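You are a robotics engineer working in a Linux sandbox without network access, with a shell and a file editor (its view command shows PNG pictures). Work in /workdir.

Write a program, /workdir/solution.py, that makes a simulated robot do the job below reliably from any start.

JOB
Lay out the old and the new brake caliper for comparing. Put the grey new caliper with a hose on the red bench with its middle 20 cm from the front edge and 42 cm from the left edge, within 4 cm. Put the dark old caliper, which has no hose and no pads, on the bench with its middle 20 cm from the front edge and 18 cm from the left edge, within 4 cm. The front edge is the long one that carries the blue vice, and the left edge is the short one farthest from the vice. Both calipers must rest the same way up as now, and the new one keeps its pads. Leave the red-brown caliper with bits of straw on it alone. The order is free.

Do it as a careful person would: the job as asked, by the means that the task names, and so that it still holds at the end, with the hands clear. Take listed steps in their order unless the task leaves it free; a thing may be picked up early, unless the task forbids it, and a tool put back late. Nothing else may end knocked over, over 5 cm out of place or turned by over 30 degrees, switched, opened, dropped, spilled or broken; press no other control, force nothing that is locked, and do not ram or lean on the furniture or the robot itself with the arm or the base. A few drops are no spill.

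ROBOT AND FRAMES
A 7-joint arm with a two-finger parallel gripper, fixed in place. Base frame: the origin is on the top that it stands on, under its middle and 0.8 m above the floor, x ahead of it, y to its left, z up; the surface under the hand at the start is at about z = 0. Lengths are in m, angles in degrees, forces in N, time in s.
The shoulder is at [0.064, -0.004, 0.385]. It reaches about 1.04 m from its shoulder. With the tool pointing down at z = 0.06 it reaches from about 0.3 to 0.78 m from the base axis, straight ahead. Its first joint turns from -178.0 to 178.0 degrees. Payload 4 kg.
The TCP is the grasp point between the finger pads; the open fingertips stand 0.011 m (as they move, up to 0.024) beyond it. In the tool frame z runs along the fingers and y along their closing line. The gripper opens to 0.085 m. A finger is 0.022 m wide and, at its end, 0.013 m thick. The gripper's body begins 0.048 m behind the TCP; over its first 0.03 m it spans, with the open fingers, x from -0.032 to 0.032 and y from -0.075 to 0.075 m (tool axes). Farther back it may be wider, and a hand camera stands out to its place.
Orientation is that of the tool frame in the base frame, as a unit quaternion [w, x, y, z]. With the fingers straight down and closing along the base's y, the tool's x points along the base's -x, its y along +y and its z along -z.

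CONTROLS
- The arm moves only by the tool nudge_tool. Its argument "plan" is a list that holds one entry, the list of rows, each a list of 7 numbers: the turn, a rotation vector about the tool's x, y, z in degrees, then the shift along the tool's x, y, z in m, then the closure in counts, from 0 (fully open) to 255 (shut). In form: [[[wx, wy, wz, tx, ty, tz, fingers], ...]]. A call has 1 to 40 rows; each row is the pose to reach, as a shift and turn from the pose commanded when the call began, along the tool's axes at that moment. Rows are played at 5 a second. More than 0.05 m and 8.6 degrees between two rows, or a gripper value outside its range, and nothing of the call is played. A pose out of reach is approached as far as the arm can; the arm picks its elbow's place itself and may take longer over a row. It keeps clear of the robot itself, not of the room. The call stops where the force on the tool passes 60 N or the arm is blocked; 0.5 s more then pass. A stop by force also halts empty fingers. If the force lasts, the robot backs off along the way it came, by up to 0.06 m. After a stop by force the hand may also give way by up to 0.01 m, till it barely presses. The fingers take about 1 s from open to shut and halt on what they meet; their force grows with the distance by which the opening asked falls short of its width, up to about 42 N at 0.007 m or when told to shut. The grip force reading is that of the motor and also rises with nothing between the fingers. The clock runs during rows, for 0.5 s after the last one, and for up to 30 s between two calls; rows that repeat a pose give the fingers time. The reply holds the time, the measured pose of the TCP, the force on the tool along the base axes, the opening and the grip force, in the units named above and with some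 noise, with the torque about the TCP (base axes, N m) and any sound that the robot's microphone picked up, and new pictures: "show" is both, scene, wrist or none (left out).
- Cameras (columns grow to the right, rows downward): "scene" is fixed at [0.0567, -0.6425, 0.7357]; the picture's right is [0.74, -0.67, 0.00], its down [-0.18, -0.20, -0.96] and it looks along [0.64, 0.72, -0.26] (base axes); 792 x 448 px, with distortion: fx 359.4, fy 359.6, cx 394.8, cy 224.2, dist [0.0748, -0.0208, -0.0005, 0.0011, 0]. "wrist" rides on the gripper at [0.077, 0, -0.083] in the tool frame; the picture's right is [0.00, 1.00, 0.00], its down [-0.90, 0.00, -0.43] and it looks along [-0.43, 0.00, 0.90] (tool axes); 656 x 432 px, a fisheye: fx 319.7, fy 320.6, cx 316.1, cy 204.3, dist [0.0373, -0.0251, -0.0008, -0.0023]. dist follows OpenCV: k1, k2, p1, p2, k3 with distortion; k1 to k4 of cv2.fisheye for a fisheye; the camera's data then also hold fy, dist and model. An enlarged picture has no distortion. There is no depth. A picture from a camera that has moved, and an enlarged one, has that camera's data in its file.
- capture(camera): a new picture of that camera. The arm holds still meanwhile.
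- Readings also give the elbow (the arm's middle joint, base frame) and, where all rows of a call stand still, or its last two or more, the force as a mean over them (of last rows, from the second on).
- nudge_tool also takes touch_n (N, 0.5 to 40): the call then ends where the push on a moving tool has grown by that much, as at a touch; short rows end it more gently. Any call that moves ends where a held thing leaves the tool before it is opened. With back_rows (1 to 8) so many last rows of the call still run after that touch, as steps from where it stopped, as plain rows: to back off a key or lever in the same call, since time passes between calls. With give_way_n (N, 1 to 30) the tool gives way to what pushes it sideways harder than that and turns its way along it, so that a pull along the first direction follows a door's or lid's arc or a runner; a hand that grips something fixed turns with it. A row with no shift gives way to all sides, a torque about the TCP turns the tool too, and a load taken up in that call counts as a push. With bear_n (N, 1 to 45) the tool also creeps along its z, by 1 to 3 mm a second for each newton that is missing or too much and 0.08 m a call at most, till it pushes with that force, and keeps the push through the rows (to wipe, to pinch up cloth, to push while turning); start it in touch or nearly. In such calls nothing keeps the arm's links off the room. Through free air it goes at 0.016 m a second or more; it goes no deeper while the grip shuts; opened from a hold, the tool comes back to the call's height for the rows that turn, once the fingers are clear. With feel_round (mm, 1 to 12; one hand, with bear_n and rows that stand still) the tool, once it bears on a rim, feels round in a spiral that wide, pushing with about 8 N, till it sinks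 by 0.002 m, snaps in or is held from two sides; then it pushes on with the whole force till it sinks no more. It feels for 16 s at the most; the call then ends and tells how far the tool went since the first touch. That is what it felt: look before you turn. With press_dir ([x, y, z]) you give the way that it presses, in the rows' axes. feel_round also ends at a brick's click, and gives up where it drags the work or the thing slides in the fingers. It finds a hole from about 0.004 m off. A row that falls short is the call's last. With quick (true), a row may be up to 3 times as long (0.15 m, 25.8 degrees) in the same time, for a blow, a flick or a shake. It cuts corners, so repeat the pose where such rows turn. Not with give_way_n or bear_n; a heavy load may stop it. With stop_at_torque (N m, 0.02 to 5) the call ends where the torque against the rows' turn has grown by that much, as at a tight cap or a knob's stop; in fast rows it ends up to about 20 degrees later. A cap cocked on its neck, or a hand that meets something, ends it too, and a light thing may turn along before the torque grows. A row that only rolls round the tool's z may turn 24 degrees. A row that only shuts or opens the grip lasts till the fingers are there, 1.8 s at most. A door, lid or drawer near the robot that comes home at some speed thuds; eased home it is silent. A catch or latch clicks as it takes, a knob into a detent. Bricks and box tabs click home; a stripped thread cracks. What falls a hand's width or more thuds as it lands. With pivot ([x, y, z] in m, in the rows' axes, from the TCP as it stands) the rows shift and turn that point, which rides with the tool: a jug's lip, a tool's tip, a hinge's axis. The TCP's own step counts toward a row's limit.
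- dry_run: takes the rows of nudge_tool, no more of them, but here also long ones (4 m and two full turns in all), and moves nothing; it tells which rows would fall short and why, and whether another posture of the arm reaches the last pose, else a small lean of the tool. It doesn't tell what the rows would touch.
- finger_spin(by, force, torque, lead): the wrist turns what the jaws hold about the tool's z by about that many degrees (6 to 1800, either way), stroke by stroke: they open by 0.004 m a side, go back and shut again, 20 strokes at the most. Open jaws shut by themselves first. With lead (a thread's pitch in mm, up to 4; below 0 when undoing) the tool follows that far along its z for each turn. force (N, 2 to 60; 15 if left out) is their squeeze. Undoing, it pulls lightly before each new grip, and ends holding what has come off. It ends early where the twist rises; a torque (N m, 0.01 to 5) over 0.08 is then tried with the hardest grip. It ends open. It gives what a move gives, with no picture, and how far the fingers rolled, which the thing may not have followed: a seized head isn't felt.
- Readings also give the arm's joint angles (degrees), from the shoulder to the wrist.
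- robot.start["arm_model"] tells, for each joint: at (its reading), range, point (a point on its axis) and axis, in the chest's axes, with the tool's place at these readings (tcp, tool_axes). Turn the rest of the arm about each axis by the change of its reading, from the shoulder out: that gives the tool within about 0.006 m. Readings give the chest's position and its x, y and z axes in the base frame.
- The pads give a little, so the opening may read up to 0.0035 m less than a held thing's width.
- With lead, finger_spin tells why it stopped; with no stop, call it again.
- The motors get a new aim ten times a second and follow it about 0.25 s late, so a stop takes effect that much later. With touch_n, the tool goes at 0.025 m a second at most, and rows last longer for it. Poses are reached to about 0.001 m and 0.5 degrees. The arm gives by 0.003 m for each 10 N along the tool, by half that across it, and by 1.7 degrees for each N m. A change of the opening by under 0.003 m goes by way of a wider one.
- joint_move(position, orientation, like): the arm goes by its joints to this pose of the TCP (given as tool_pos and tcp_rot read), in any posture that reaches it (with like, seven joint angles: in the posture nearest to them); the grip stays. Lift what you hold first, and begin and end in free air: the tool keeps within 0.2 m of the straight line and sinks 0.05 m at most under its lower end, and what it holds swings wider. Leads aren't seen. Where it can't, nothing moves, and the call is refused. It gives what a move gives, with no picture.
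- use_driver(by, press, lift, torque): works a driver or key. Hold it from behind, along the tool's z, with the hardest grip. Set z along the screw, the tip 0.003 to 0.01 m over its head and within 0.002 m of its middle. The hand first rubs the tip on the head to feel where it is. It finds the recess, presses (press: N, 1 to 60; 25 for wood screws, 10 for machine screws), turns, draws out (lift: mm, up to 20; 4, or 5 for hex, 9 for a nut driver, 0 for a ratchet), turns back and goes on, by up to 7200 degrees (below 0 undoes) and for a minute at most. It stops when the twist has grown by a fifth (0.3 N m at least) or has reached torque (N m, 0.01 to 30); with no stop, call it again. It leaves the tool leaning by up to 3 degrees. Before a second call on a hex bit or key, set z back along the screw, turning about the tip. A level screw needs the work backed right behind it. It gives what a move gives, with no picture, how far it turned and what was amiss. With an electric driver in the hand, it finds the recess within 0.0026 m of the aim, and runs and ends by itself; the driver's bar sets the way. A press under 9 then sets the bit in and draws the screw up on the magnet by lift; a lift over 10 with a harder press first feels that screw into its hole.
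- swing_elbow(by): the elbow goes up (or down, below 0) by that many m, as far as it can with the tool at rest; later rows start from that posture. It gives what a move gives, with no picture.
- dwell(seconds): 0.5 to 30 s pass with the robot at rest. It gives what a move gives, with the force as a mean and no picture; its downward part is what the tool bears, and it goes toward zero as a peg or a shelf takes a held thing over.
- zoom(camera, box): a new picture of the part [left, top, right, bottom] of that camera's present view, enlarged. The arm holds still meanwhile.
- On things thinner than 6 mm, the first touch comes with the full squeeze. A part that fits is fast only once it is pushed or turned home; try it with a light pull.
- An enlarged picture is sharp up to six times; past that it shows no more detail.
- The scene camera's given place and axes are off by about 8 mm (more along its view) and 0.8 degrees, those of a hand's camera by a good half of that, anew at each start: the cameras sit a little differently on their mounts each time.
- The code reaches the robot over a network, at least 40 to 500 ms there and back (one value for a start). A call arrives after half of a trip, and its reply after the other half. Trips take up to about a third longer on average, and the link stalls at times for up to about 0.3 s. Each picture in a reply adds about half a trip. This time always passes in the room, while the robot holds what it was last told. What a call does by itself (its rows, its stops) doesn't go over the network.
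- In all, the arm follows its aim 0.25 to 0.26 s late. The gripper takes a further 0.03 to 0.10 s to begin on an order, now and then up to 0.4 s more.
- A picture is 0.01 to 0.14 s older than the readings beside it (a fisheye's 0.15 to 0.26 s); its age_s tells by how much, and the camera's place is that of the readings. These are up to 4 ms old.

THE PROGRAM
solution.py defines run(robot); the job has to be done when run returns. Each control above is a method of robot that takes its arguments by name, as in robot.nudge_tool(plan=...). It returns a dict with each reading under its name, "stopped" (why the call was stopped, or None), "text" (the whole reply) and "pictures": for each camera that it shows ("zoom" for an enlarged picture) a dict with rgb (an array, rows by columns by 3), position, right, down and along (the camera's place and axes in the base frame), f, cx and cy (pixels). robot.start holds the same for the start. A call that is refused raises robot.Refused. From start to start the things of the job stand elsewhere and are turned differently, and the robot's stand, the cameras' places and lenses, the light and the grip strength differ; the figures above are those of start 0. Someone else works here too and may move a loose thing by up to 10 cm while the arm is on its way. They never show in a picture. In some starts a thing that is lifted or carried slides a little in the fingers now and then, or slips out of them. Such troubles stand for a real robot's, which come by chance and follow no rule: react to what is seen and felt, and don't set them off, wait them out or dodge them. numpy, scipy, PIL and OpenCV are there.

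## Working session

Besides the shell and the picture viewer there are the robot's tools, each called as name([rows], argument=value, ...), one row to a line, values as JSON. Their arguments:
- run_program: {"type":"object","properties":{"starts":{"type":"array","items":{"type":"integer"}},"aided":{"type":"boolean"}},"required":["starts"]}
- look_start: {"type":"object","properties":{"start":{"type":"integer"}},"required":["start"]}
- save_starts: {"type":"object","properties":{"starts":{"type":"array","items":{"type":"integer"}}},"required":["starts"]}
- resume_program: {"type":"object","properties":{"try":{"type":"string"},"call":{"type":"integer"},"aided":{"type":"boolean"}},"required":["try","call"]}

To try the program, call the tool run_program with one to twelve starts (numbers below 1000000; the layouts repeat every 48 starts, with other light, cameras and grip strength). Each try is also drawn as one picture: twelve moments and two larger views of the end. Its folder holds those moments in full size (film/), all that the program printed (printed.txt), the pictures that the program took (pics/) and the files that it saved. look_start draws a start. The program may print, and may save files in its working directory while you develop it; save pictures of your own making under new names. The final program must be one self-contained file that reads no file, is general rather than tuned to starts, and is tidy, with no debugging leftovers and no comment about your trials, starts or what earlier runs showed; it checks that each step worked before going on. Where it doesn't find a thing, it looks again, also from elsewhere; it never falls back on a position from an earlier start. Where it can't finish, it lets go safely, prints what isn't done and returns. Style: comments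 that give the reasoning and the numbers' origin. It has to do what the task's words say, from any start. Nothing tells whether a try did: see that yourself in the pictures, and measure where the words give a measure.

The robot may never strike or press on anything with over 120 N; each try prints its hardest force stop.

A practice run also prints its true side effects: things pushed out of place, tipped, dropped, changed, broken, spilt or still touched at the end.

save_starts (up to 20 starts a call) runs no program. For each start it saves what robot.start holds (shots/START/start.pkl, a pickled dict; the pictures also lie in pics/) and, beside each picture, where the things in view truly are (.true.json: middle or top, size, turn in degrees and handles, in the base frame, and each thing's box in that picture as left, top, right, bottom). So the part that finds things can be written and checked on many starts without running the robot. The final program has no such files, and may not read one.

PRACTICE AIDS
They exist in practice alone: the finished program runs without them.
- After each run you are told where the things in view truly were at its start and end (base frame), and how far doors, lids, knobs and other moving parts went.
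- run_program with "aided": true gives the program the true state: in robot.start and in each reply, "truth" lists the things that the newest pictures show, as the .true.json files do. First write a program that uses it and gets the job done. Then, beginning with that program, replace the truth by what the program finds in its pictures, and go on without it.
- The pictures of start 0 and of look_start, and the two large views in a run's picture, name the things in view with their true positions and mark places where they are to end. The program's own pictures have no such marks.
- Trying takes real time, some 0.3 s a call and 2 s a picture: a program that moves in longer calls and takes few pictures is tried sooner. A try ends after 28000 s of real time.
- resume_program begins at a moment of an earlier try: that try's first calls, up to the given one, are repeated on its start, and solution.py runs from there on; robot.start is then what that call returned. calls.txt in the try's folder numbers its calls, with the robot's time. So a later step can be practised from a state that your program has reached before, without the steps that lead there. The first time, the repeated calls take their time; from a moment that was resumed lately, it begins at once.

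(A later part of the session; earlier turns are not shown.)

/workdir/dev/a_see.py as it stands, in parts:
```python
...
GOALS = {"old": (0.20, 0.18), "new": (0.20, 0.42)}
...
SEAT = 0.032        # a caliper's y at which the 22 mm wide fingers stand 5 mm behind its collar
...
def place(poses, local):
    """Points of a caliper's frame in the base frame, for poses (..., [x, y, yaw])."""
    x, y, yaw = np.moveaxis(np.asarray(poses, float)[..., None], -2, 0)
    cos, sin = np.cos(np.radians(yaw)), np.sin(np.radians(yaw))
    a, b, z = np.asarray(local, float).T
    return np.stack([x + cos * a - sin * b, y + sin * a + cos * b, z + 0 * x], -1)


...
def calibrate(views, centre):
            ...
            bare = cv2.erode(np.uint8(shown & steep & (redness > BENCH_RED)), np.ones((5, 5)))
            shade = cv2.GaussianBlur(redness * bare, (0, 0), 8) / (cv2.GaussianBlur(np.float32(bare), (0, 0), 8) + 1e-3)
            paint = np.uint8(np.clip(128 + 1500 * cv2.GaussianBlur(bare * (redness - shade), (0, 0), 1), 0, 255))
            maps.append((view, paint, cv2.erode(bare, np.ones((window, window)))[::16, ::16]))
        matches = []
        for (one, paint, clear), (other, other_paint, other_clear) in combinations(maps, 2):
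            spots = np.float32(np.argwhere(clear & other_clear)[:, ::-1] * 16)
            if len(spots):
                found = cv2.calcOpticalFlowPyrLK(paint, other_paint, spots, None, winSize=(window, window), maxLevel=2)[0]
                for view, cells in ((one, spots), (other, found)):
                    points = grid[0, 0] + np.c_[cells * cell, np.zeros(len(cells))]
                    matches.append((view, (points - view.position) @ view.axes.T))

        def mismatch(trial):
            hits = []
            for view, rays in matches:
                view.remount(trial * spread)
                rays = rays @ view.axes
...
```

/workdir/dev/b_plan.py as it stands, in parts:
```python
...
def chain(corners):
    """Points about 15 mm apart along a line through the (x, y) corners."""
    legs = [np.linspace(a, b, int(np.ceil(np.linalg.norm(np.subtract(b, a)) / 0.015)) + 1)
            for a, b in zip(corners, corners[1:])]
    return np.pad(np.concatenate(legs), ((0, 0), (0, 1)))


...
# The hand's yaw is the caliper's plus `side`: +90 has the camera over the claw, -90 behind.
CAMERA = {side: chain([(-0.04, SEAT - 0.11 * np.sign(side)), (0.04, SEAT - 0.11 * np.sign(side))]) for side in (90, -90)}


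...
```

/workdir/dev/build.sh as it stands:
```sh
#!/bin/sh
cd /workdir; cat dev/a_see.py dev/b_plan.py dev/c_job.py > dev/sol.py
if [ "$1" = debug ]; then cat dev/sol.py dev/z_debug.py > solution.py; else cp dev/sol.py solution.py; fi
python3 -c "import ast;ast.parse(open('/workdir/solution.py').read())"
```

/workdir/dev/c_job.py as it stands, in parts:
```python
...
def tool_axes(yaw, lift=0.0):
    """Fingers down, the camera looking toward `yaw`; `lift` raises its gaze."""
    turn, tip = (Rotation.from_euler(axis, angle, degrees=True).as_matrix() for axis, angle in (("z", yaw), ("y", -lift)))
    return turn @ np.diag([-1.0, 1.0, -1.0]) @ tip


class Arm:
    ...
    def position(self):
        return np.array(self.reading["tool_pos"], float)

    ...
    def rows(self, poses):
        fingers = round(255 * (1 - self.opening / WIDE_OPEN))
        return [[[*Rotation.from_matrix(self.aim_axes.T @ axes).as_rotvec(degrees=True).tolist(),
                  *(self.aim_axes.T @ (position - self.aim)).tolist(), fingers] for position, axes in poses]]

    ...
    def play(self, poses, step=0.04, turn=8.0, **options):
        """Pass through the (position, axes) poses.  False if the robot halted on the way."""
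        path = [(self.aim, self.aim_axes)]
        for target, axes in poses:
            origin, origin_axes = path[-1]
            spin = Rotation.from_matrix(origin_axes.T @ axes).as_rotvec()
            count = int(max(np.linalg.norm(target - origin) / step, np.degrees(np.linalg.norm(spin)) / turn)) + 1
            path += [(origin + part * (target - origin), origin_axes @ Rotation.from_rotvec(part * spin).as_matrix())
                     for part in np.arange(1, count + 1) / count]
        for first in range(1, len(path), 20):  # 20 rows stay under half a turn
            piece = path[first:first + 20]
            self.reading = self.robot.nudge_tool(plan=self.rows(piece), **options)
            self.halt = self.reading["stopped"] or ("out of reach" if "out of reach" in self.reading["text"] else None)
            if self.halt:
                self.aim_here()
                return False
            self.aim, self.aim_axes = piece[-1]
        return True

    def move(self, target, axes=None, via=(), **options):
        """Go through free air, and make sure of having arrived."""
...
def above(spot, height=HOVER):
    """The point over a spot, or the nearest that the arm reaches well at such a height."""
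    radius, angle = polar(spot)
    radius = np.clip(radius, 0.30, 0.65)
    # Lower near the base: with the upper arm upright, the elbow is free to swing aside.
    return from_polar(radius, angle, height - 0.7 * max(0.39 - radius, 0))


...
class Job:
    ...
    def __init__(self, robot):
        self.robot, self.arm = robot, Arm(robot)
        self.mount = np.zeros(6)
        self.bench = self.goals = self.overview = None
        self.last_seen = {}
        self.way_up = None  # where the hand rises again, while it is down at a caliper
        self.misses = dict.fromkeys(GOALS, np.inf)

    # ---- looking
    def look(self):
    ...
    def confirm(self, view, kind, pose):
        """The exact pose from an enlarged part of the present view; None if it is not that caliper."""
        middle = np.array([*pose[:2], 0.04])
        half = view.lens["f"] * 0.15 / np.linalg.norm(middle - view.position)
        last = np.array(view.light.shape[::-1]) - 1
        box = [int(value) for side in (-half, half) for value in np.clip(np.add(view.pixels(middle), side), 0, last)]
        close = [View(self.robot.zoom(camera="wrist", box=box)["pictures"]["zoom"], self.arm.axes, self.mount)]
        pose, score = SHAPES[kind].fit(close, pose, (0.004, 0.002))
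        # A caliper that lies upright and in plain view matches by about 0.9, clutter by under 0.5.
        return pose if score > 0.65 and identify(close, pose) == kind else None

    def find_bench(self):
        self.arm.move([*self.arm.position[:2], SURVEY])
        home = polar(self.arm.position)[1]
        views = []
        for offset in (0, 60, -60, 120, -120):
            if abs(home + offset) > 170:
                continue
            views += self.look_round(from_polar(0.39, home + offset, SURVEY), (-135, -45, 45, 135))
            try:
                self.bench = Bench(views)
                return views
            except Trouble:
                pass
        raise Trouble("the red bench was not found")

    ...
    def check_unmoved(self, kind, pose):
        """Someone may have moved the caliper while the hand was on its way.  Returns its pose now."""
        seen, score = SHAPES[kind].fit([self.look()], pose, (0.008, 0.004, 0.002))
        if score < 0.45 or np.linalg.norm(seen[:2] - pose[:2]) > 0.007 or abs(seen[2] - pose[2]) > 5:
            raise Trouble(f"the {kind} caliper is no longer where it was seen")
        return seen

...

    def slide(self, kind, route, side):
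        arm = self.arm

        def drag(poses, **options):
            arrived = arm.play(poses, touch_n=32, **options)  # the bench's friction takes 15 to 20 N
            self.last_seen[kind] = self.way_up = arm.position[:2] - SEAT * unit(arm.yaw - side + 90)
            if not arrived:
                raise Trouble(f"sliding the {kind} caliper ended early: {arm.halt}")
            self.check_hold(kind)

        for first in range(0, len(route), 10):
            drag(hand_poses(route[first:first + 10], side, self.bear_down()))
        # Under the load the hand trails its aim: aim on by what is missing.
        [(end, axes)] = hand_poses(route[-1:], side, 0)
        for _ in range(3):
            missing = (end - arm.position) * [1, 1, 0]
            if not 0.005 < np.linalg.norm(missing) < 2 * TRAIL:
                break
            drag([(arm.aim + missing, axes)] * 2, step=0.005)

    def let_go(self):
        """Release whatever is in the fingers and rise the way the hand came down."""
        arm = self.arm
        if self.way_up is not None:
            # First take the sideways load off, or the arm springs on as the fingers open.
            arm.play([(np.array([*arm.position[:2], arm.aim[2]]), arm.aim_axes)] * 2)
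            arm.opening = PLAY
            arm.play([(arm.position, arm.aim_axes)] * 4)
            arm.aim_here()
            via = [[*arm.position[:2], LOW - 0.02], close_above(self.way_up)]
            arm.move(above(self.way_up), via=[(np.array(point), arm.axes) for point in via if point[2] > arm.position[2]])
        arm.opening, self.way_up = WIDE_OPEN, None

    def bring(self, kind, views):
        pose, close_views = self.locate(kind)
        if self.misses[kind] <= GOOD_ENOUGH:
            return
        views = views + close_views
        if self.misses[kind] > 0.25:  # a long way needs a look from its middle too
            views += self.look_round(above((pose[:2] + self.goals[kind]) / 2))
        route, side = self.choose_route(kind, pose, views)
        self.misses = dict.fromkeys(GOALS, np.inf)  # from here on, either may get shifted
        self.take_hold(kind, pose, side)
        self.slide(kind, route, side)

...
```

```bash
cd /workdir; python3 - <<'EOF'
def sub(path, old, new):
    s = open(path).read(); assert s.count(old) == 1, (path, old, s.count(old)); open(path, 'w').write(s.replace(old, new))
a, b, c = 'dev/a_see.py', 'dev/b_plan.py', 'dev/c_job.py'
sub(a, '''                found = cv2.calcOpticalFlowPyrLK(paint, other_paint, spots, None, winSize=(window, window), maxLevel=2)[0]
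''', '''                found = cv2.calcOpticalFlowPyrLK(paint, other_paint, spots, None, winSize=(window,) * 2, maxLevel=2)[0]
''')
sub(b, '''CAMERA = {side: chain([(-0.04, SEAT - 0.11 * np.sign(side)), (0.04, SEAT - 0.11 * np.sign(side))]) for side in (90, -90)}
''', '''CAMERA = {side: chain([(x, SEAT - 0.11 * np.sign(side)) for x in (-0.04, 0.04)]) for side in (90, -90)}
''')
sub(c, '''    turn, tip = (Rotation.from_euler(axis, angle, degrees=True).as_matrix() for axis, angle in (("z", yaw), ("y", -lift)))
''', '''    turn = Rotation.from_euler("z", yaw, degrees=True).as_matrix()
    tip = Rotation.from_euler("y", -lift, degrees=True).as_matrix()
''')
sub(c, '''            arm.move(above(self.way_up), via=[(np.array(point), arm.axes) for point in via if point[2] > arm.position[2]])
''', '''            via = [(np.array(point), arm.axes) for point in via if point[2] > arm.position[2]]
            arm.move(above(self.way_up), via=via)
''')
sub(c, '''        """Pass through the (position, axes) poses.  False if the robot halted on the way."""
''', '''        """Pass through the (position, axes) poses.  False if the robot halted on the way.

        The steps stay under the 0.05 m and 8.6 degrees that are allowed between two rows."""
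''')
sub(c, '''    def find_bench(self):
        self.arm.move''', '''    def find_bench(self):
        """Look all round from high up, first where the hand is and then to either side."""
        self.arm.move''')
sub(c, '''        # A caliper that lies upright and in plain view matches by about 0.9, clutter by under 0.5.
''', '''        # A caliper that lies upright and in plain view matches by about 0.9, clutter by under 0.5.
''')
sub(c, '''        if score < 0.45 or np.linalg.norm(seen[:2] - pose[:2]) > 0.007''', '''        # The fit is good to 3 mm and 2 degrees; over twice that is a real change.
        if score < 0.45 or np.linalg.norm(seen[:2] - pose[:2]) > 0.007''')
sub(c, '''    def slide(self, kind, route, side):
        arm = self.arm
''', '''    def slide(self, kind, route, side):
        """Drag the held caliper along the route, checking the hold and the push every 8 cm."""
        arm = self.arm
''')
sub(c, '''    def bring(self, kind, views):
''', '''    def bring(self, kind, views):
        """One go at getting a caliper to its place.  The views are fresh ones from over the places."""
''')
sub(c, '''        self.misses = dict.fromkeys(GOALS, np.inf)

''', '''        self.misses = dict.fromkeys(GOALS, np.inf)  # distance from the place; inf while it is not known

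''')
EOF
dev/build.sh; awk 'length > 120 {print FILENAME": "FNR": "length}' solution.py; grep -n -i -E "trial|start [0-9]|run [0-9]|debug|truth|pickle|open\(" solution.py
```

```text
227:        def mismatch(trial):
230:                view.remount(trial * spread)
234:            return np.concatenate([*gaps, trial])
```

```bash
cd /workdir; sed -i 's/def mismatch(trial)/def mismatch(scaled)/; s/view.remount(trial \* spread)/view.remount(scaled * spread)/; s/\[\*gaps, trial\]/[*gaps, scaled]/' dev/a_see.py; dev/build.sh
cat > dev/score.py <<'EOF'
"""Bench-frame end errors from the 'truly' lines: start of new caliper (x y yaw), then ends new (x y), old (x y)."""
import sys, numpy as np
for line in sys.stdin:
    if not line.strip(): continue
    s, x, y, yaw, nx, ny, ox, oy = map(float, line.split())
    rot = np.radians(round((yaw + 110.4) / 45) * 45); R = np.array([[np.cos(rot), -np.sin(rot)], [np.sin(rot), np.cos(rot)]])
    o = np.array([x, y]) - R @ [.4545, .534]
    n, ol = (R.T @ (np.array(p) - o) for p in ((nx, ny), (ox, oy)))
    print(int(s), 'new front/left cm', np.round(100 * np.array([n[0] + .15, .75 - n[1]]), 1), 'miss mm', round(1e3 * np.linalg.norm(n - [.05, .33])),
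          '| old', np.round(100 * np.array([ol[0] + .15, .75 - ol[1]]), 1), 'miss mm', round(1e3 * np.linalg.norm(ol - [.05, .57])))
EOF
ls runs/021_start12
```

```text
calls.txt
film
film.png
keep.pkl
log.pkl
pics
printed.txt
solution.py
```

run_program(starts=[18,20,21,23,24,25])

```text
start 18: the program ran to its end; ended at 222 s after 84 calls; force stops 0; side effects: none; picture: runs/022_start18/film.png
truly, at the start (base frame, m): grey-brown brake caliper middle [0.454, 0.534, 0.036], turned -110.0 degrees; red workbench top top [0.23, -0.15, 0.0], turned -90.0 degrees; old dirty brake caliper middle [0.134, 0.59, 0.036], turned 32.0 degrees; car battery middle [0.535, 0.135, 0.096], turned -90.0 degrees; red charger clamp middle [0.593, 0.502, 0.235], turned 25.0 degrees; red clamp lever middle [0.59, 0.501, 0.208], turned to 5.7 degrees (shut 0.0, open 24.0); black clamp lever middle [0.47, 0.379, 0.012], turned to -0.0 degrees (shut 0.0, open 24.0); black charger clamp middle [0.447, 0.396, 0.012], turned 56.0 degrees; red clamp lead middle [0.439, 0.334, -0.009]; brake hose middle [0.555, 0.523, 0.088], turned to 0.1 degrees (shut 0.0, open 50.0); brake hose middle [0.568, 0.526, 0.095], turned to -0.0 degrees (shut 0.0, open 50.0); brake hose middle [0.542, 0.52, 0.08], turned to -0.0 degrees (shut 0.0, open 50.0); brake hose middle [0.531, 0.514, 0.071], turned to 0.1 degrees (shut 0.0, open 50.0); brake hose middle [0.582, 0.531, 0.1], turned to 0.1 degrees (shut 0.0, open 50.0); hose fitting middle [0.522, 0.506, 0.061], turned to 0.0 degrees (shut 0.0, open 10.0); brake hose middle [0.619, 0.562, 0.109], turned to -0.0 degrees (shut 0.0, open 50.0)
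truly, at the end (base frame, m): grey-brown brake caliper middle [0.062, 0.328, 0.036], turned -111.0 degrees; red workbench top top [0.23, -0.15, 0.0], turned -90.0 degrees; old dirty brake caliper middle [0.058, 0.569, 0.036], turned 32.0 degrees; brake hose middle [0.227, 0.352, 0.111], turned to 0.0 degrees (shut 0.0, open 50.0); brake hose middle [0.189, 0.323, 0.101], turned to 0.5 degrees (shut 0.0, open 50.0); brake hose middle [0.176, 0.318, 0.095], turned to -0.1 degrees (shut 0.0, open 50.0); brake hose middle [0.162, 0.315, 0.088], turned to 0.5 degrees (shut 0.0, open 50.0); brake hose middle [0.149, 0.312, 0.08], turned to -0.2 degrees (shut 0.0, open 50.0); brake hose middle [0.138, 0.307, 0.071], turned to 0.6 degrees (shut 0.0, open 50.0); clean new outer brake pad middle [0.0, 0.352, 0.041], turned -111.0 degrees; clean new inner brake pad middle [0.044, 0.334, 0.041], turned -111.0 degrees; grey-brown brake caliper left sleeve middle [0.103, 0.364, 0.035], slid to -0.0 (shut 0.0, open 0.058); hose fitting middle [0.129, 0.299, 0.061], turned to 0.0 degrees (shut 0.0, open 10.0); old dirty brake caliper piston middle [0.058, 0.568, 0.037], slid to 0.0084 (shut 0.0, open 0.016); grey-brown brake caliper bleed screw middle [0.136, 0.322, 0.039], turned to 0.0 degrees (shut 0.0, open 90.0); grey-brown brake caliper right sleeve middle [0.068, 0.273, 0.035], slid to -0.0 (shut 0.0, open 0.058)
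truly, parts that move: red clamp lever turns from 0 (shut) to 24 (open) degrees: 5.7 at the start, 5.7 to 5.7 on the way, 5.7 at the end; black clamp lever turns from 0 (shut) to 24 (open) degrees: -0 at the start, -0 to -0 on the way, -0 at the end; brake hose turns from 0 (shut) to 50 (open) degrees: 0.1 at the start, 0.1 to 0.1 on the way, 0.1 at the end; brake hose turns from 0 (shut) to 50 (open) degrees: -0 at the start, -0 to -0 on the way, -0 at the end; brake hose turns from 0 (shut) to 50 (open) degrees: -0 at the start, -0.1 to -0 on the way, -0.1 at the end; brake hose turns from 0 (shut) to 50 (open) degrees: 0.1 at the start, 0.1 to 0.2 on the way, 0.2 at the end; brake hose turns from 0 (shut) to 50 (open) degrees: 0.1 at the start, 0.1 to 0.2 on the way, 0.2 at the end; hose fitting turns from 0 (shut) to 10 (open) degrees: 0 at the start, 0 to 0 on the way, 0 at the end
The old caliper lies upright 1 mm from its place.
The new caliper lies upright 5 mm from its place.

start 20: the program ran to its end; ended at 211 s after 88 calls; force stops 0; side effects: none; picture: runs/022_start20/film.png
truly, at the start (base frame, m): grey-brown brake caliper middle [0.455, 0.534, 0.036], turned -111.0 degrees; red workbench top top [0.23, -0.15, 0.0], turned -90.0 degrees; old dirty brake caliper middle [0.174, 0.58, 0.036], turned 177.0 degrees; car battery middle [0.535, 0.135, 0.096], turned -90.0 degrees; red clamp lead middle [0.439, 0.334, -0.009]; black clamp lever middle [0.47, 0.379, 0.012], turned to -0.0 degrees (shut 0.0, open 24.0); black charger clamp middle [0.447, 0.396, 0.012], turned 56.0 degrees; red charger clamp middle [0.593, 0.502, 0.235], turned 25.0 degrees; caliper guide pin middle [0.36, -0.049, 0.007], turned -84.0 degrees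; red clamp lever middle [0.59, 0.501, 0.208], turned to 5.7 degrees (shut 0.0, open 24.0); steel parts dish middle [0.48, -0.09, 0.021], turned -90.0 degrees; black clamp lead middle [0.444, 0.313, -0.089]
truly, at the end (base frame, m): grey-brown brake caliper middle [0.054, 0.329, 0.036], turned -112.0 degrees; red workbench top top [0.23, -0.15, 0.0], turned -90.0 degrees; old dirty brake caliper middle [0.054, 0.571, 0.036], turned 175.0 degrees; brake hose middle [0.219, 0.352, 0.111], turned to -0.0 degrees (shut 0.0, open 50.0); brake hose middle [0.181, 0.323, 0.101], turned to 0.5 degrees (shut 0.0, open 50.0); brake hose middle [0.167, 0.318, 0.095], turned to -0.2 degrees (shut 0.0, open 50.0); brake hose middle [0.153, 0.316, 0.088], turned to 0.5 degrees (shut 0.0, open 50.0); brake hose middle [0.14, 0.313, 0.08], turned to -0.2 degrees (shut 0.0, open 50.0); old dirty brake caliper bleed screw middle [0.026, 0.502, 0.039], turned to -0.0 degrees (shut 0.0, open 90.0); brake hose middle [0.13, 0.307, 0.071], turned to 0.6 degrees (shut 0.0, open 50.0); clean new outer brake pad middle [-0.008, 0.354, 0.041], turned -112.0 degrees; clean new inner brake pad middle [0.036, 0.336, 0.041], turned -112.0 degrees; grey-brown brake caliper left sleeve middle [0.095, 0.365, 0.035], slid to -0.0 (shut 0.0, open 0.058); hose fitting middle [0.12, 0.3, 0.061], turned to 0.0 degrees (shut 0.0, open 10.0); old dirty brake caliper piston middle [0.055, 0.572, 0.037], slid to 0.0084 (shut 0.0, open 0.016); grey-brown brake caliper bleed screw middle [0.128, 0.323, 0.039], turned to 0.0 degrees (shut 0.0, open 90.0)
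truly, parts that move: black clamp lever turns from 0 (shut) to 24 (open) degrees: -0 at the start, -0 to -0 on the way, -0 at the end; red clamp lever turns from 0 (shut) to 24 (open) degrees: 5.7 at the start, 5.7 to 5.7 on the way, 5.7 at the end; old dirty brake caliper bleed screw turns from 0 (shut) to 90 (open) degrees: 0 at the start, 0 to 0 on the way, -0 at the end; old dirty brake caliper piston slides from 0 (shut) to 16 (open) mm: 8.4 at the start, 8.4 to 8.4 on the way, 8.4 at the end; spray button slides from 0 (shut) to 3 (open) mm: -0 at the start, -0 to -0 on the way, -0 at the end; hose fitting turns from 0 (shut) to 10 (open) degrees: 0 at the start, 0 to 0 on the way, 0 at the end; brake hose turns from 0 (shut) to 50 (open) degrees: 0.1 at the start, 0.1 to 0.1 on the way, 0.1 at the end; brake hose turns from 0 (shut) to 50 (open) degrees: 0.1 at the start, 0.1 to 0.3 on the way, 0.3 at the end
The old caliper lies upright 3 mm from its place.
The new caliper lies upright 1 mm from its place.

start 21: the program ran to its end; ended at 202 s after 92 calls; force stops 0; side effects: none; picture: runs/022_start21/film.png
truly, at the start (base frame, m): grey-brown brake caliper middle [0.454, 0.534, 0.036], turned -110.0 degrees; red workbench top top [0.23, -0.15, 0.0], turned -90.0 degrees; old dirty brake caliper middle [0.227, 0.575, 0.036], turned -178.0 degrees; spray button middle [0.391, 0.673, 0.214], slid to -0.0 (shut 0.0, open 0.003); old dirty brake caliper bleed screw middle [0.207, 0.503, 0.039], turned to 0.0 degrees (shut 0.0, open 90.0); old dirty brake caliper piston middle [0.227, 0.576, 0.037], slid to 0.0084 (shut 0.0, open 0.016); clean new outer brake pad middle [0.392, 0.557, 0.041], turned -110.0 degrees; brake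 cleaner can middle [0.391, 0.673, 0.103], turned -160.0 degrees; clean new inner brake pad middle [0.436, 0.541, 0.041], turned -110.0 degrees; red charger clamp middle [0.593, 0.502, 0.235], turned 25.0 degrees; red clamp lever middle [0.59, 0.501, 0.208], turned to 5.7 degrees (shut 0.0, open 24.0); black charger clamp middle [0.447, 0.396, 0.012], turned 56.0 degrees; hose fitting middle [0.522, 0.506, 0.061], turned to 0.0 degrees (shut 0.0, open 10.0); brake hose middle [0.531, 0.514, 0.071], turned to 0.1 degrees (shut 0.0, open 50.0); brake hose middle [0.542, 0.52, 0.08], turned to -0.0 degrees (shut 0.0, open 50.0); brake hose middle [0.555, 0.523, 0.088], turned to 0.1 degrees (shut 0.0, open 50.0)
truly, at the end (base frame, m): grey-brown brake caliper middle [0.054, 0.33, 0.036], turned -112.0 degrees; red workbench top top [0.23, -0.15, 0.0], turned -90.0 degrees; old dirty brake caliper middle [0.051, 0.57, 0.036], turned 180.0 degrees; brake hose middle [0.219, 0.354, 0.111], turned to -0.0 degrees (shut 0.0, open 50.0); brake hose middle [0.181, 0.324, 0.101], turned to 0.5 degrees (shut 0.0, open 50.0); brake hose middle [0.167, 0.32, 0.095], turned to -0.2 degrees (shut 0.0, open 50.0); brake hose middle [0.154, 0.317, 0.088], turned to 0.4 degrees (shut 0.0, open 50.0); brake hose middle [0.14, 0.314, 0.08], turned to -0.2 degrees (shut 0.0, open 50.0); old dirty brake caliper bleed screw middle [0.029, 0.499, 0.039], turned to 0.0 degrees (shut 0.0, open 90.0); brake hose middle [0.13, 0.308, 0.071], turned to 0.5 degrees (shut 0.0, open 50.0); clean new outer brake pad middle [-0.008, 0.354, 0.041], turned -112.0 degrees; clean new inner brake pad middle [0.036, 0.337, 0.041], turned -112.0 degrees; grey-brown brake caliper left sleeve middle [0.095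, 0.366, 0.035], slid to -0.0 (shut 0.0, open 0.058); hose fitting middle [0.12, 0.301, 0.061], turned to 0.0 degrees (shut 0.0, open 10.0); old dirty brake caliper piston middle [0.051, 0.571, 0.037], slid to 0.0084 (shut 0.0, open 0.016); grey-brown brake caliper bleed screw middle [0.128, 0.324, 0.039], turned to 0.0 degrees (shut 0.0, open 90.0)
truly, parts that move: spray button slides from 0 (shut) to 3 (open) mm: -0 at the start, -0 to -0 on the way, -0 at the end; old dirty brake caliper bleed screw turns from 0 (shut) to 90 (open) degrees: 0 at the start, 0 to 0 on the way, 0 at the end; old dirty brake caliper piston slides from 0 (shut) to 16 (open) mm: 8.4 at the start, 8.4 to 8.4 on the way, 8.4 at the end; red clamp lever turns from 0 (shut) to 24 (open) degrees: 5.7 at the start, 5.7 to 5.7 on the way, 5.7 at the end; hose fitting turns from 0 (shut) to 10 (open) degrees: 0 at the start, 0 to 0 on the way, 0 at the end; brake hose turns from 0 (shut) to 50 (open) degrees: 0.1 at the start, 0.1 to 0.2 on the way, 0.2 at the end; brake hose turns from 0 (shut) to 50 (open) degrees: -0 at the start, -0 to -0 on the way, -0 at the end; brake hose turns from 0 (shut) to 50 (open) degrees: 0.1 at the start, 0.1 to 0.1 on the way, 0.1 at the end
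The old caliper lies upright 1 mm from its place.
The new caliper lies upright 1 mm from its place.

start 23: the program ran to its end; ended at 199 s after 90 calls; force stops 0; side effects: none; picture: runs/022_start23/film.png
truly, at the start (base frame, m): grey-brown brake caliper middle [0.455, 0.534, 0.036], turned -111.0 degrees; red workbench top top [0.23, -0.15, 0.0], turned -90.0 degrees; old dirty brake caliper middle [0.145, 0.57, 0.036], turned 30.0 degrees; old dirty brake caliper piston middle [0.145, 0.569, 0.037], slid to 0.0084 (shut 0.0, open 0.016); old dirty brake caliper bleed screw middle [0.128, 0.642, 0.039], turned to 0.0 degrees (shut 0.0, open 90.0); spray button middle [0.391, 0.673, 0.214], slid to -0.0 (shut 0.0, open 0.003); brake cleaner can middle [0.391, 0.673, 0.103], turned -160.0 degrees; clean new outer brake pad middle [0.392, 0.557, 0.041], turned -111.0 degrees; clean new inner brake pad middle [0.437, 0.541, 0.041], turned -111.0 degrees
truly, at the end (base frame, m): grey-brown brake caliper middle [0.058, 0.332, 0.036], turned -112.0 degrees; red workbench top top [0.23, -0.15, 0.0], turned -90.0 degrees; old dirty brake caliper middle [0.05, 0.569, 0.036], turned 31.0 degrees; brake hose middle [0.186, 0.326, 0.101], turned to 0.5 degrees (shut 0.0, open 50.0); brake hose middle [0.223, 0.356, 0.111], turned to -0.0 degrees (shut 0.0, open 50.0); brake hose middle [0.172, 0.322, 0.095], turned to -0.2 degrees (shut 0.0, open 50.0); brake hose middle [0.158, 0.319, 0.088], turned to 0.5 degrees (shut 0.0, open 50.0); brake hose middle [0.145, 0.316, 0.08], turned to -0.1 degrees (shut 0.0, open 50.0); brake hose middle [0.134, 0.311, 0.071], turned to 0.5 degrees (shut 0.0, open 50.0); clean new outer brake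 pad middle [-0.004, 0.357, 0.041], turned -112.0 degrees; clean new inner brake pad middle [0.04, 0.339, 0.041], turned -112.0 degrees; grey-brown brake caliper left sleeve middle [0.1, 0.368, 0.035], slid to -0.0 (shut 0.0, open 0.058); hose fitting middle [0.125, 0.303, 0.061], turned to 0.0 degrees (shut 0.0, open 10.0); old dirty brake caliper piston middle [0.05, 0.568, 0.037], slid to 0.0084 (shut 0.0, open 0.016); grey-brown brake caliper bleed screw middle [0.133, 0.327, 0.039], turned to 0.0 degrees (shut 0.0, open 90.0); grey-brown brake caliper right sleeve middle [0.064, 0.278, 0.035], slid to -0.0 (shut 0.0, open 0.058)
truly, parts that move: old dirty brake caliper piston slides from 0 (shut) to 16 (open) mm: 8.4 at the start, 8.4 to 8.4 on the way, 8.4 at the end; old dirty brake caliper bleed screw turns from 0 (shut) to 90 (open) degrees: 0 at the start, 0 to 0 on the way, 0 at the end; spray button slides from 0 (shut) to 3 (open) mm: -0 at the start, -0 to -0 on the way, -0 at the end; red clamp lever turns from 0 (shut) to 24 (open) degrees: 5.7 at the start, 5.7 to 5.7 on the way, 5.7 at the end; black clamp lever turns from 0 (shut) to 24 (open) degrees: -0 at the start, -0 to -0 on the way, -0 at the end; old dirty brake caliper right sleeve slides from 0 (shut) to 58 (open) mm: 0 at the start, 0 to 0 on the way, 0 at the end; old dirty brake caliper left sleeve slides from 0 (shut) to 58 (open) mm: 0 at the start, 0 to 0 on the way, 0 at the end; hose fitting turns from 0 (shut) to 10 (open) degrees: 0 at the start, 0 to 0 on the way, 0 at the end
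The old caliper lies upright 1 mm from its place.
The new caliper lies upright 5 mm from its place.

start 24: the program ran to its end; ended at 207 s after 94 calls; force stops 0; side effects: none; picture: runs/022_start24/film.png
truly, at the start (base frame, m): grey-brown brake caliper middle [0.454, 0.484, 0.036], turned -111.0 degrees; red workbench top top [0.23, -0.2, 0.0], turned -90.0 degrees; old dirty brake caliper middle [0.177, 0.537, 0.036], turned 128.0 degrees; old dirty brake caliper bleed screw middle [0.107, 0.51, 0.039], turned to 0.0 degrees (shut 0.0, open 90.0); old dirty brake caliper piston middle [0.178, 0.537, 0.037], slid to 0.0084 (shut 0.0, open 0.016); spray button middle [0.391, 0.623, 0.214], slid to -0.0 (shut 0.0, open 0.003)
truly, at the end (base frame, m): grey-brown brake caliper middle [0.056, 0.283, 0.036], turned -51.0 degrees; red workbench top top [0.23, -0.2, 0.0], turned -90.0 degrees; old dirty brake caliper middle [0.055, 0.52, 0.036], turned 168.0 degrees; brake hose middle [0.116, 0.438, 0.111], turned to -0.0 degrees (shut 0.0, open 50.0); brake hose middle [0.123, 0.391, 0.101], turned to 0.5 degrees (shut 0.0, open 50.0); brake hose middle [0.12, 0.377, 0.095], turned to -0.2 degrees (shut 0.0, open 50.0); brake hose middle [0.116, 0.364, 0.088], turned to 0.5 degrees (shut 0.0, open 50.0); brake hose middle [0.112, 0.351, 0.08], turned to -0.1 degrees (shut 0.0, open 50.0); brake hose middle [0.112, 0.339, 0.071], turned to 0.6 degrees (shut 0.0, open 50.0); hose fitting middle [0.114, 0.327, 0.061], turned to 0.0 degrees (shut 0.0, open 10.0); old dirty brake caliper bleed screw middle [0.018, 0.454, 0.039], turned to 0.0 degrees (shut 0.0, open 90.0); grey-brown brake caliper bleed screw middle [0.097,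 0.345, 0.039], turned to 0.0 degrees (shut 0.0, open 90.0); grey-brown brake caliper left sleeve middle [0.045, 0.337, 0.035], slid to -0.0 (shut 0.0, open 0.058); clean new inner brake pad middle [0.041, 0.271, 0.041], turned -51.0 degrees; old dirty brake caliper piston middle [0.055, 0.52, 0.037], slid to 0.0084 (shut 0.0, open 0.016); clean new outer brake pad middle [0.004, 0.241, 0.041], turned -51.0 degrees
truly, parts that move: old dirty brake caliper bleed screw turns from 0 (shut) to 90 (open) degrees: 0 at the start, 0 to 0 on the way, 0 at the end; old dirty brake caliper piston slides from 0 (shut) to 16 (open) mm: 8.4 at the start, 8.4 to 8.4 on the way, 8.4 at the end; spray button slides from 0 (shut) to 3 (open) mm: -0 at the start, -0 to -0 on the way, -0 at the end; red clamp lever turns from 0 (shut) to 24 (open) degrees: 5.7 at the start, 5.7 to 5.7 on the way, 5.7 at the end; brake hose turns from 0 (shut) to 50 (open) degrees: -0 at the start, -0 to -0 on the way, -0 at the end; brake hose turns from 0 (shut) to 50 (open) degrees: 0.1 at the start, 0.1 to 0.1 on the way, 0.1 at the end; brake hose turns from 0 (shut) to 50 (open) degrees: 0.1 at the start, 0.1 to 0.3 on the way, 0.3 at the end; brake hose turns from 0 (shut) to 50 (open) degrees: -0 at the start, -0 to -0 on the way, -0 at the end
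The old caliper lies upright 4 mm from its place.
The new caliper lies upright 6 mm from its place.

start 25: the program ran to its end; ended at 272 s after 118 calls; force stops 0; side effects: none; picture: runs/022_start25/film.png
truly, at the start (base frame, m): grey-brown brake caliper middle [0.455, 0.534, 0.036], turned -111.0 degrees; red workbench top top [0.23, -0.15, 0.0], turned -90.0 degrees; old dirty brake caliper middle [0.151, 0.568, 0.036], turned 73.0 degrees; spray button middle [0.391, 0.673, 0.214], slid to -0.0 (shut 0.0, open 0.003); old dirty brake caliper piston middle [0.151, 0.567, 0.037], slid to 0.0084 (shut 0.0, open 0.016); old dirty brake caliper left sleeve middle [0.112, 0.528, 0.035], slid to 0.0 (shut 0.0, open 0.058); old dirty brake caliper right sleeve middle [0.141, 0.622, 0.035], slid to 0.0 (shut 0.0, open 0.058); clean new outer brake pad middle [0.392, 0.557, 0.041], turned -111.0 degrees; old dirty brake caliper bleed screw middle [0.089, 0.609, 0.039], turned to 0.0 degrees (shut 0.0, open 90.0); brake cleaner can middle [0.391, 0.673, 0.103], turned -160.0 degrees; clean new inner brake pad middle [0.437, 0.541, 0.041], turned -111.0 degrees; black charger clamp middle [0.447, 0.396, 0.012], turned 56.0 degrees; red charger clamp middle [0.593, 0.502, 0.235], turned 25.0 degrees; red clamp lever middle [0.59, 0.501, 0.208], turned to 5.7 degrees (shut 0.0, open 24.0); hose fitting middle [0.522, 0.506, 0.061], turned to 0.0 degrees (shut 0.0, open 10.0); brake hose middle [0.531, 0.514, 0.071], turned to 0.1 degrees (shut 0.0, open 50.0)
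truly, at the end (base frame, m): grey-brown brake caliper middle [0.055, 0.33, 0.036], turned -107.0 degrees; red workbench top top [0.23, -0.15, 0.0], turned -90.0 degrees; old dirty brake caliper middle [0.057, 0.571, 0.036], turned 153.0 degrees; brake hose middle [0.217, 0.367, 0.111], turned to -0.0 degrees (shut 0.0, open 50.0); brake hose middle [0.182, 0.334, 0.101], turned to 0.5 degrees (shut 0.0, open 50.0); brake hose middle [0.169, 0.329, 0.095], turned to -0.1 degrees (shut 0.0, open 50.0); brake hose middle [0.155, 0.325, 0.088], turned to 0.5 degrees (shut 0.0, open 50.0); brake hose middle [0.143, 0.321, 0.08], turned to -0.1 degrees (shut 0.0, open 50.0); brake hose middle [0.132, 0.315, 0.071], turned to 0.6 degrees (shut 0.0, open 50.0); old dirty brake caliper bleed screw middle [0.005, 0.518, 0.039], turned to 0.0 degrees (shut 0.0, open 90.0); old dirty brake caliper left sleeve middle [0.089, 0.527, 0.035], slid to 0.0 (shut 0.0, open 0.058); grey-brown brake caliper left sleeve middle [0.093, 0.369, 0.035], slid to -0.0 (shut 0.0, open 0.058); clean new inner brake pad middle [0.037, 0.336, 0.041], turned -107.0 degrees; clean new outer brake pad middle [-0.009, 0.35, 0.041], turned -107.0 degrees; hose fitting middle [0.124, 0.306, 0.061], turned to 0.0 degrees (shut 0.0, open 10.0); old dirty brake caliper piston middle [0.057, 0.572, 0.037], slid to 0.0084 (shut 0.0, open 0.016)
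truly, parts that move: spray button slides from 0 (shut) to 3 (open) mm: -0 at the start, -0 to -0 on the way, -0 at the end; old dirty brake caliper piston slides from 0 (shut) to 16 (open) mm: 8.4 at the start, 8.4 to 8.4 on the way, 8.4 at the end; old dirty brake caliper left sleeve slides from 0 (shut) to 58 (open) mm: 0 at the start, 0 to 0 on the way, 0 at the end; old dirty brake caliper right sleeve slides from 0 (shut) to 58 (open) mm: 0 at the start, 0 to 0 on the way, 0 at the end; old dirty brake caliper bleed screw turns from 0 (shut) to 90 (open) degrees: 0 at the start, 0 to 0 on the way, 0 at the end; red clamp lever turns from 0 (shut) to 24 (open) degrees: 5.7 at the start, 5.7 to 5.7 on the way, 5.7 at the end; hose fitting turns from 0 (shut) to 10 (open) degrees: 0 at the start, 0 to 0 on the way, 0 at the end; brake hose turns from 0 (shut) to 50 (open) degrees: 0.1 at the start, 0.1 to 0.1 on the way, 0.1 at the end
Looking again: sliding the new caliper ended early: stopped in row 10: the force on the tool changed by as much as was asked; the commanded pose now lies on the row's line, as far along as the tool got.
The old caliper lies upright 5 mm from its place.
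The new caliper lies upright 3 mm from its place.
```

```bash
cd /workdir; python3 dev/score.py <<'EOF'
18 .454 .534 -110 .062 .328 .058 .569
20 .455 .534 -111 .054 .329 .054 .571
21 .454 .534 -110 .054 .33 .051 .57
23 .455 .534 -111 .058 .332 .05 .569
24 .454 .484 -111 .056 .283 .055 .52
25 .455 .534 -111 .055 .33 .057 .571
EOF
ls runs/022_start25 runs/022_start25/film runs/022_start25/pics; sed -n 60,100p runs/022_start25/calls.txt | cut -c1-220
```

```text
18 new front/left cm [21.2 42.2] miss mm 13 | old [20.8 18.1] miss mm 9
20 new front/left cm [20.3 42.1] miss mm 4 | old [20.3 17.9] miss mm 4
21 new front/left cm [20.4 42. ] miss mm 4 | old [20.2 18. ] miss mm 1
23 new front/left cm [20.8 41.8] miss mm 8 | old [20.  18.1] miss mm 1
24 new front/left cm [20.6 41.7] miss mm 7 | old [20.5 18. ] miss mm 5
25 new front/left cm [20.4 42. ] miss mm 4 | old [20.6 17.9] miss mm 7
runs/022_start25:
calls.txt
film
film.png
pics
printed.txt
solution.py

runs/022_start25/film:
00_0s.png
01_22s.png
02_35s.png
03_57s.png
04_82s.png
05_99s.png
06_116s.png
07_144s.png
08_180s.png
09_214s.png
10_241s.png
11_272s.png

runs/022_start25/pics:
000_scene.json
000_scene.png
000_wrist.json
000_wrist.png
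004_wrist.json
004_wrist.png
007_wrist.json
007_wrist.png
009_wrist.json
009_wrist.png
012_wrist.json
012_wrist.png
016_wrist.json
016_wrist.png
019_wrist.json
019_wrist.png
023_wrist.json
023_wrist.png
024_zoom.json
024_zoom.png
027_wrist.json
027_wrist.png
031_wrist.json
031_wrist.png
032_zoom.json
032_zoom.png
037_wrist.json
037_wrist.png
040_wrist.json
040_wrist.png
059_wrist.json
059_wrist.png
063_wrist.json
063_wrist.png
064_zoom.json
064_zoom.png
067_wrist.json
067_wrist.png
071_wrist.json
071_wrist.png
073_wrist.json
073_wrist.png
077_wrist.json
077_wrist.png
078_zoom.json
078_zoom.png
080_wrist.json
080_wrist.png
084_wrist.json
084_wrist.png
089_wrist.json
089_wrist.png
092_wrist.json
092_wrist.png
110_wrist.json
110_wrist.png
114_wrist.json
114_wrist.png
115_zoom.json
115_zoom.png
116_zoom.json
116_zoom.png
118_wrist.json
118_wrist.png
121_wrist.json
121_wrist.png
122_zoom.json
122_zoom.png
126_wrist.json
126_wrist.png
129_wrist.json
129_wrist.png
141_wrist.json
141_wrist.png
145_wrist.json
145_wrist.png
146_zoom.json
146_zoom.png
147_zoom.json
147_zoom.png
60 135.8 s zoom
61 139.0 s nudge_tool
62 139.2 s capture
63 144.1 s nudge_tool
64 145.9 s nudge_tool
65 146.2 s capture
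66 155.0 s nudge_tool
67 157.0 s nudge_tool
68 157.3 s dry_run
69 157.5 s capture
70 167.1 s nudge_tool
71 167.3 s capture
72 170.3 s nudge_tool
73 172.6 s nudge_tool
74 174.6 s nudge_tool
75 175.7 s nudge_tool
76 179.6 s nudge_tool
77 183.6 s nudge_tool
78 187.1 s nudge_tool
79 191.4 s nudge_tool
80 195.4 s nudge_tool
81 199.3 s nudge_tool
82 200.5 s nudge_tool
83 202.7 s nudge_tool
84 205.1 s nudge_tool
85 207.1 s nudge_tool
86 207.3 s capture
87 212.3 s nudge_tool
88 214.2 s nudge_tool
89 214.5 s capture
90 215.1 s zoom
91 216.0 s zoom
92 218.0 s nudge_tool
93 218.2 s capture
94 223.2 s nudge_tool
95 225.2 s nudge_tool
96 225.5 s capture
97 226.7 s zoom
98 231.8 s nudge_tool
99 232.1 s dry_run
100 232.3 s capture
```

View /workdir/runs/022_start25/film.png

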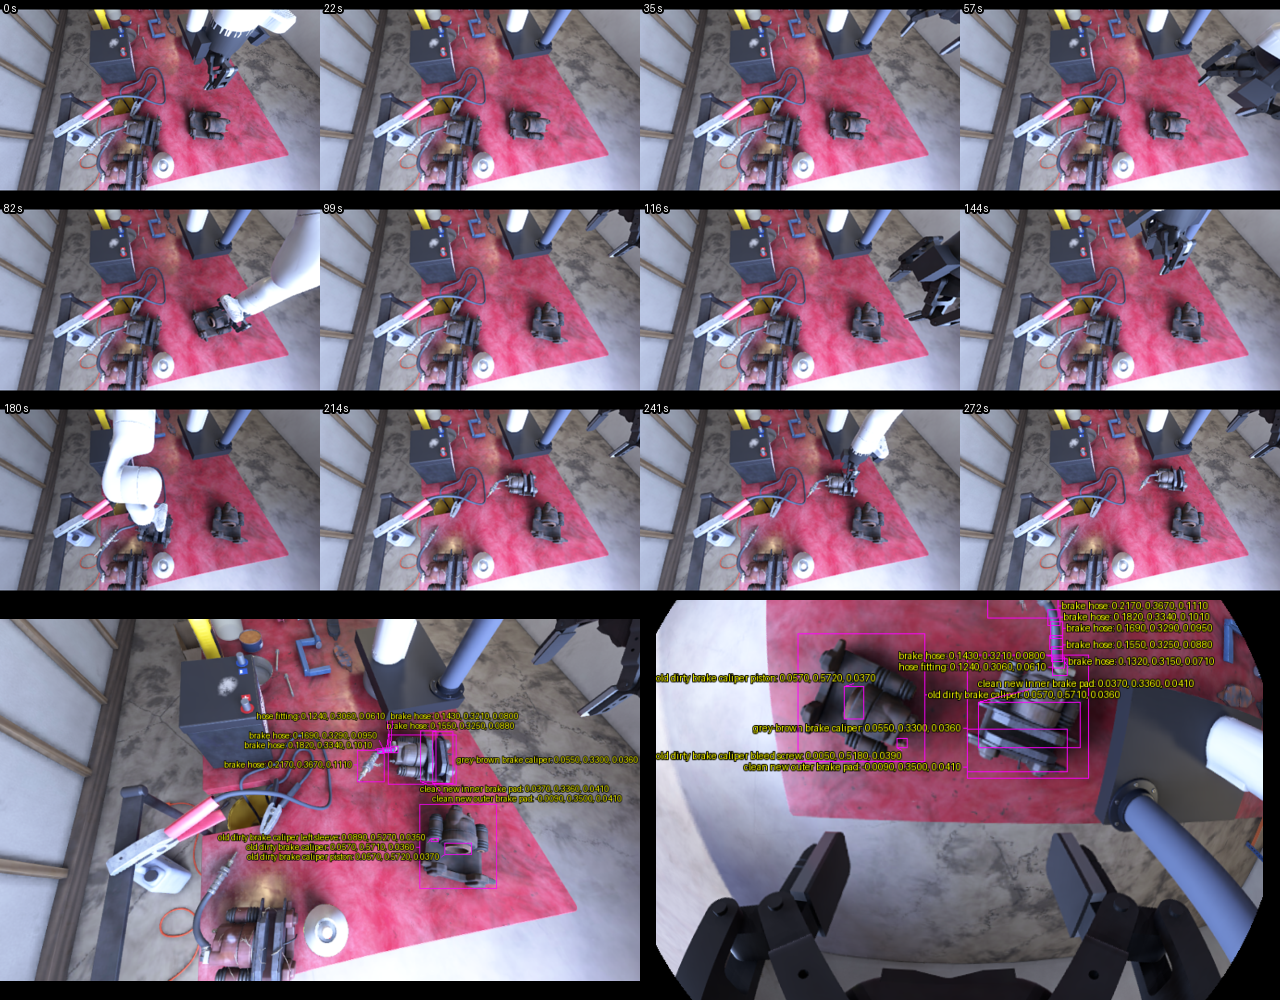

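```bash
cd /workdir; dev/build.sh debug; cat dev/log.py
```

```text
import sys,pickle; sys.path.insert(0,'/workdir/dev')
from plot import *
d=sys.argv[1]; K=pickle.load(open(d+'/keep.pkl','rb')); L=pickle.load(open(d+'/log.pkl','rb')); rot,o=frame(K)
t0,t1=map(float,sys.argv[2:4])
for held,t,p,q,F,T,w,j,seen in L:
    if t0<=t<=t1:
        R=quat_R(q); yaw=bearing(R[:,1])-90; s=''
        if held and held in seen:
            c,y,tilt=seen[held]; rel=Rz(-y)@(np.array(p)-c); s='seat %s dyaw %.0f tilt %s'%(np.round(rel[:2]*1e3).astype(int).tolist(),wrap(yaw-y),tilt)
        print(t,np.round((np.array(p)-o)@Rz(rot),3).tolist(),'yaw %.0f lean %.1f'%(wrap(yaw-rot),np.degrees(np.arccos(-R[2,2]))),'F',np.round(np.array(F)@Rz(rot)).astype(int).tolist(),'Tz',T[2],'w',w,s)
```

run_program(starts=[25], aided=true)

```text
start 25: the program ran to its end; ended at 218 s after 92 calls; force stops 0; side effects: none; picture: runs/023_start25/film.png
truly, at the start (base frame, m): grey-brown brake caliper middle [0.455, 0.534, 0.036], turned -111.0 degrees; red workbench top top [0.23, -0.15, 0.0], turned -90.0 degrees; old dirty brake caliper middle [0.151, 0.568, 0.036], turned 73.0 degrees; spray button middle [0.391, 0.673, 0.214], slid to -0.0 (shut 0.0, open 0.003); old dirty brake caliper piston middle [0.151, 0.567, 0.037], slid to 0.0084 (shut 0.0, open 0.016); old dirty brake caliper left sleeve middle [0.112, 0.528, 0.035], slid to 0.0 (shut 0.0, open 0.058); old dirty brake caliper right sleeve middle [0.141, 0.622, 0.035], slid to 0.0 (shut 0.0, open 0.058); clean new outer brake pad middle [0.392, 0.557, 0.041], turned -111.0 degrees; old dirty brake caliper bleed screw middle [0.089, 0.609, 0.039], turned to 0.0 degrees (shut 0.0, open 90.0); brake cleaner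 can middle [0.391, 0.673, 0.103], turned -160.0 degrees; clean new inner brake pad middle [0.437, 0.541, 0.041], turned -111.0 degrees; black charger clamp middle [0.447, 0.396, 0.012], turned 56.0 degrees; red charger clamp middle [0.593, 0.502, 0.235], turned 25.0 degrees; red clamp lever middle [0.59, 0.501, 0.208], turned to 5.7 degrees (shut 0.0, open 24.0); hose fitting middle [0.522, 0.506, 0.061], turned to 0.0 degrees (shut 0.0, open 10.0); brake hose middle [0.531, 0.514, 0.071], turned to 0.1 degrees (shut 0.0, open 50.0)
truly, at the end (base frame, m): grey-brown brake caliper middle [0.057, 0.328, 0.036], turned -112.0 degrees; red workbench top top [0.23, -0.15, 0.0], turned -90.0 degrees; old dirty brake caliper middle [0.057, 0.569, 0.036], turned 153.0 degrees; brake hose middle [0.221, 0.352, 0.111], turned to -0.0 degrees (shut 0.0, open 50.0); brake hose middle [0.184, 0.322, 0.101], turned to 0.5 degrees (shut 0.0, open 50.0); brake hose middle [0.17, 0.318, 0.095], turned to -0.2 degrees (shut 0.0, open 50.0); brake hose middle [0.156, 0.315, 0.088], turned to 0.5 degrees (shut 0.0, open 50.0); brake hose middle [0.143, 0.312, 0.08], turned to -0.2 degrees (shut 0.0, open 50.0); old dirty brake caliper bleed screw middle [0.005, 0.516, 0.039], turned to -0.0 degrees (shut 0.0, open 90.0); brake hose middle [0.133, 0.306, 0.071], turned to 0.6 degrees (shut 0.0, open 50.0); old dirty brake caliper left sleeve middle [0.09, 0.525, 0.035], slid to 0.0 (shut 0.0, open 0.058); clean new outer brake pad middle [-0.005, 0.352, 0.041], turned -112.0 degrees; clean new inner brake pad middle [0.039, 0.335, 0.041], turned -112.0 degrees; grey-brown brake caliper left sleeve middle [0.098, 0.364, 0.035], slid to -0.0 (shut 0.0, open 0.058); hose fitting middle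 [0.123, 0.299, 0.061], turned to 0.0 degrees (shut 0.0, open 10.0); old dirty brake caliper piston middle [0.058, 0.57, 0.037], slid to 0.0084 (shut 0.0, open 0.016)
truly, parts that move: spray button slides from 0 (shut) to 3 (open) mm: -0 at the start, -0 to -0 on the way, -0 at the end; old dirty brake caliper piston slides from 0 (shut) to 16 (open) mm: 8.4 at the start, 8.4 to 8.4 on the way, 8.4 at the end; old dirty brake caliper left sleeve slides from 0 (shut) to 58 (open) mm: 0 at the start, 0 to 0 on the way, 0 at the end; old dirty brake caliper right sleeve slides from 0 (shut) to 58 (open) mm: 0 at the start, 0 to 0 on the way, 0 at the end; old dirty brake caliper bleed screw turns from 0 (shut) to 90 (open) degrees: 0 at the start, 0 to 0 on the way, -0 at the end; red clamp lever turns from 0 (shut) to 24 (open) degrees: 5.7 at the start, 5.7 to 5.7 on the way, 5.7 at the end; hose fitting turns from 0 (shut) to 10 (open) degrees: 0 at the start, 0 to 0 on the way, 0 at the end; brake hose turns from 0 (shut) to 50 (open) degrees: 0.1 at the start, 0.1 to 0.1 on the way, 0.1 at the end
t 35.2 rot 0 views 7 goals [[0.05, 0.567], [0.05, 0.327]] mount [-4.0, 1.0, -2.0]
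t 46.4 old located err [-0.0, -0.0, 0]
  side 90 n 31 turn [-0.0, 12.0, 56.0, 88.0, 90.0] 3s
   hold z 0.0657 w 0.0616 F [-1.0, -8.0, 18.0] lag [-1.0, -0.0, 9.0] j [-4.0, 76.0, -105.0]
   slid z 0.0698 w 0.061 F [9.0, 2.0, 16.0] lag [7.0, 7.0, 10.0] j [-24.0, 87.0, -46.0]
t 132.0 new located err [1.0, -1.0, 0]
  side 90 n 67 turn [0.0, 0.0, 8.0, 8.0, 0.0] 4s
   hold z 0.066 w 0.0611 F [-6.0, -9.0, 15.0] lag [-0.0, -1.0, 8.0] j [-34.0, 46.0, 93.0]
   slid z 0.0679 w 0.0595 F [16.0, 7.0, 19.0] lag [9.0, 5.0, 9.0] j [-3.0, 132.0, 26.0]
The old caliper lies upright 6 mm from its place.
The new caliper lies upright 4 mm from its place.
t 215.3 max j3 64.0 true ends [[0.056, 0.328], [0.056, 0.569]]
```

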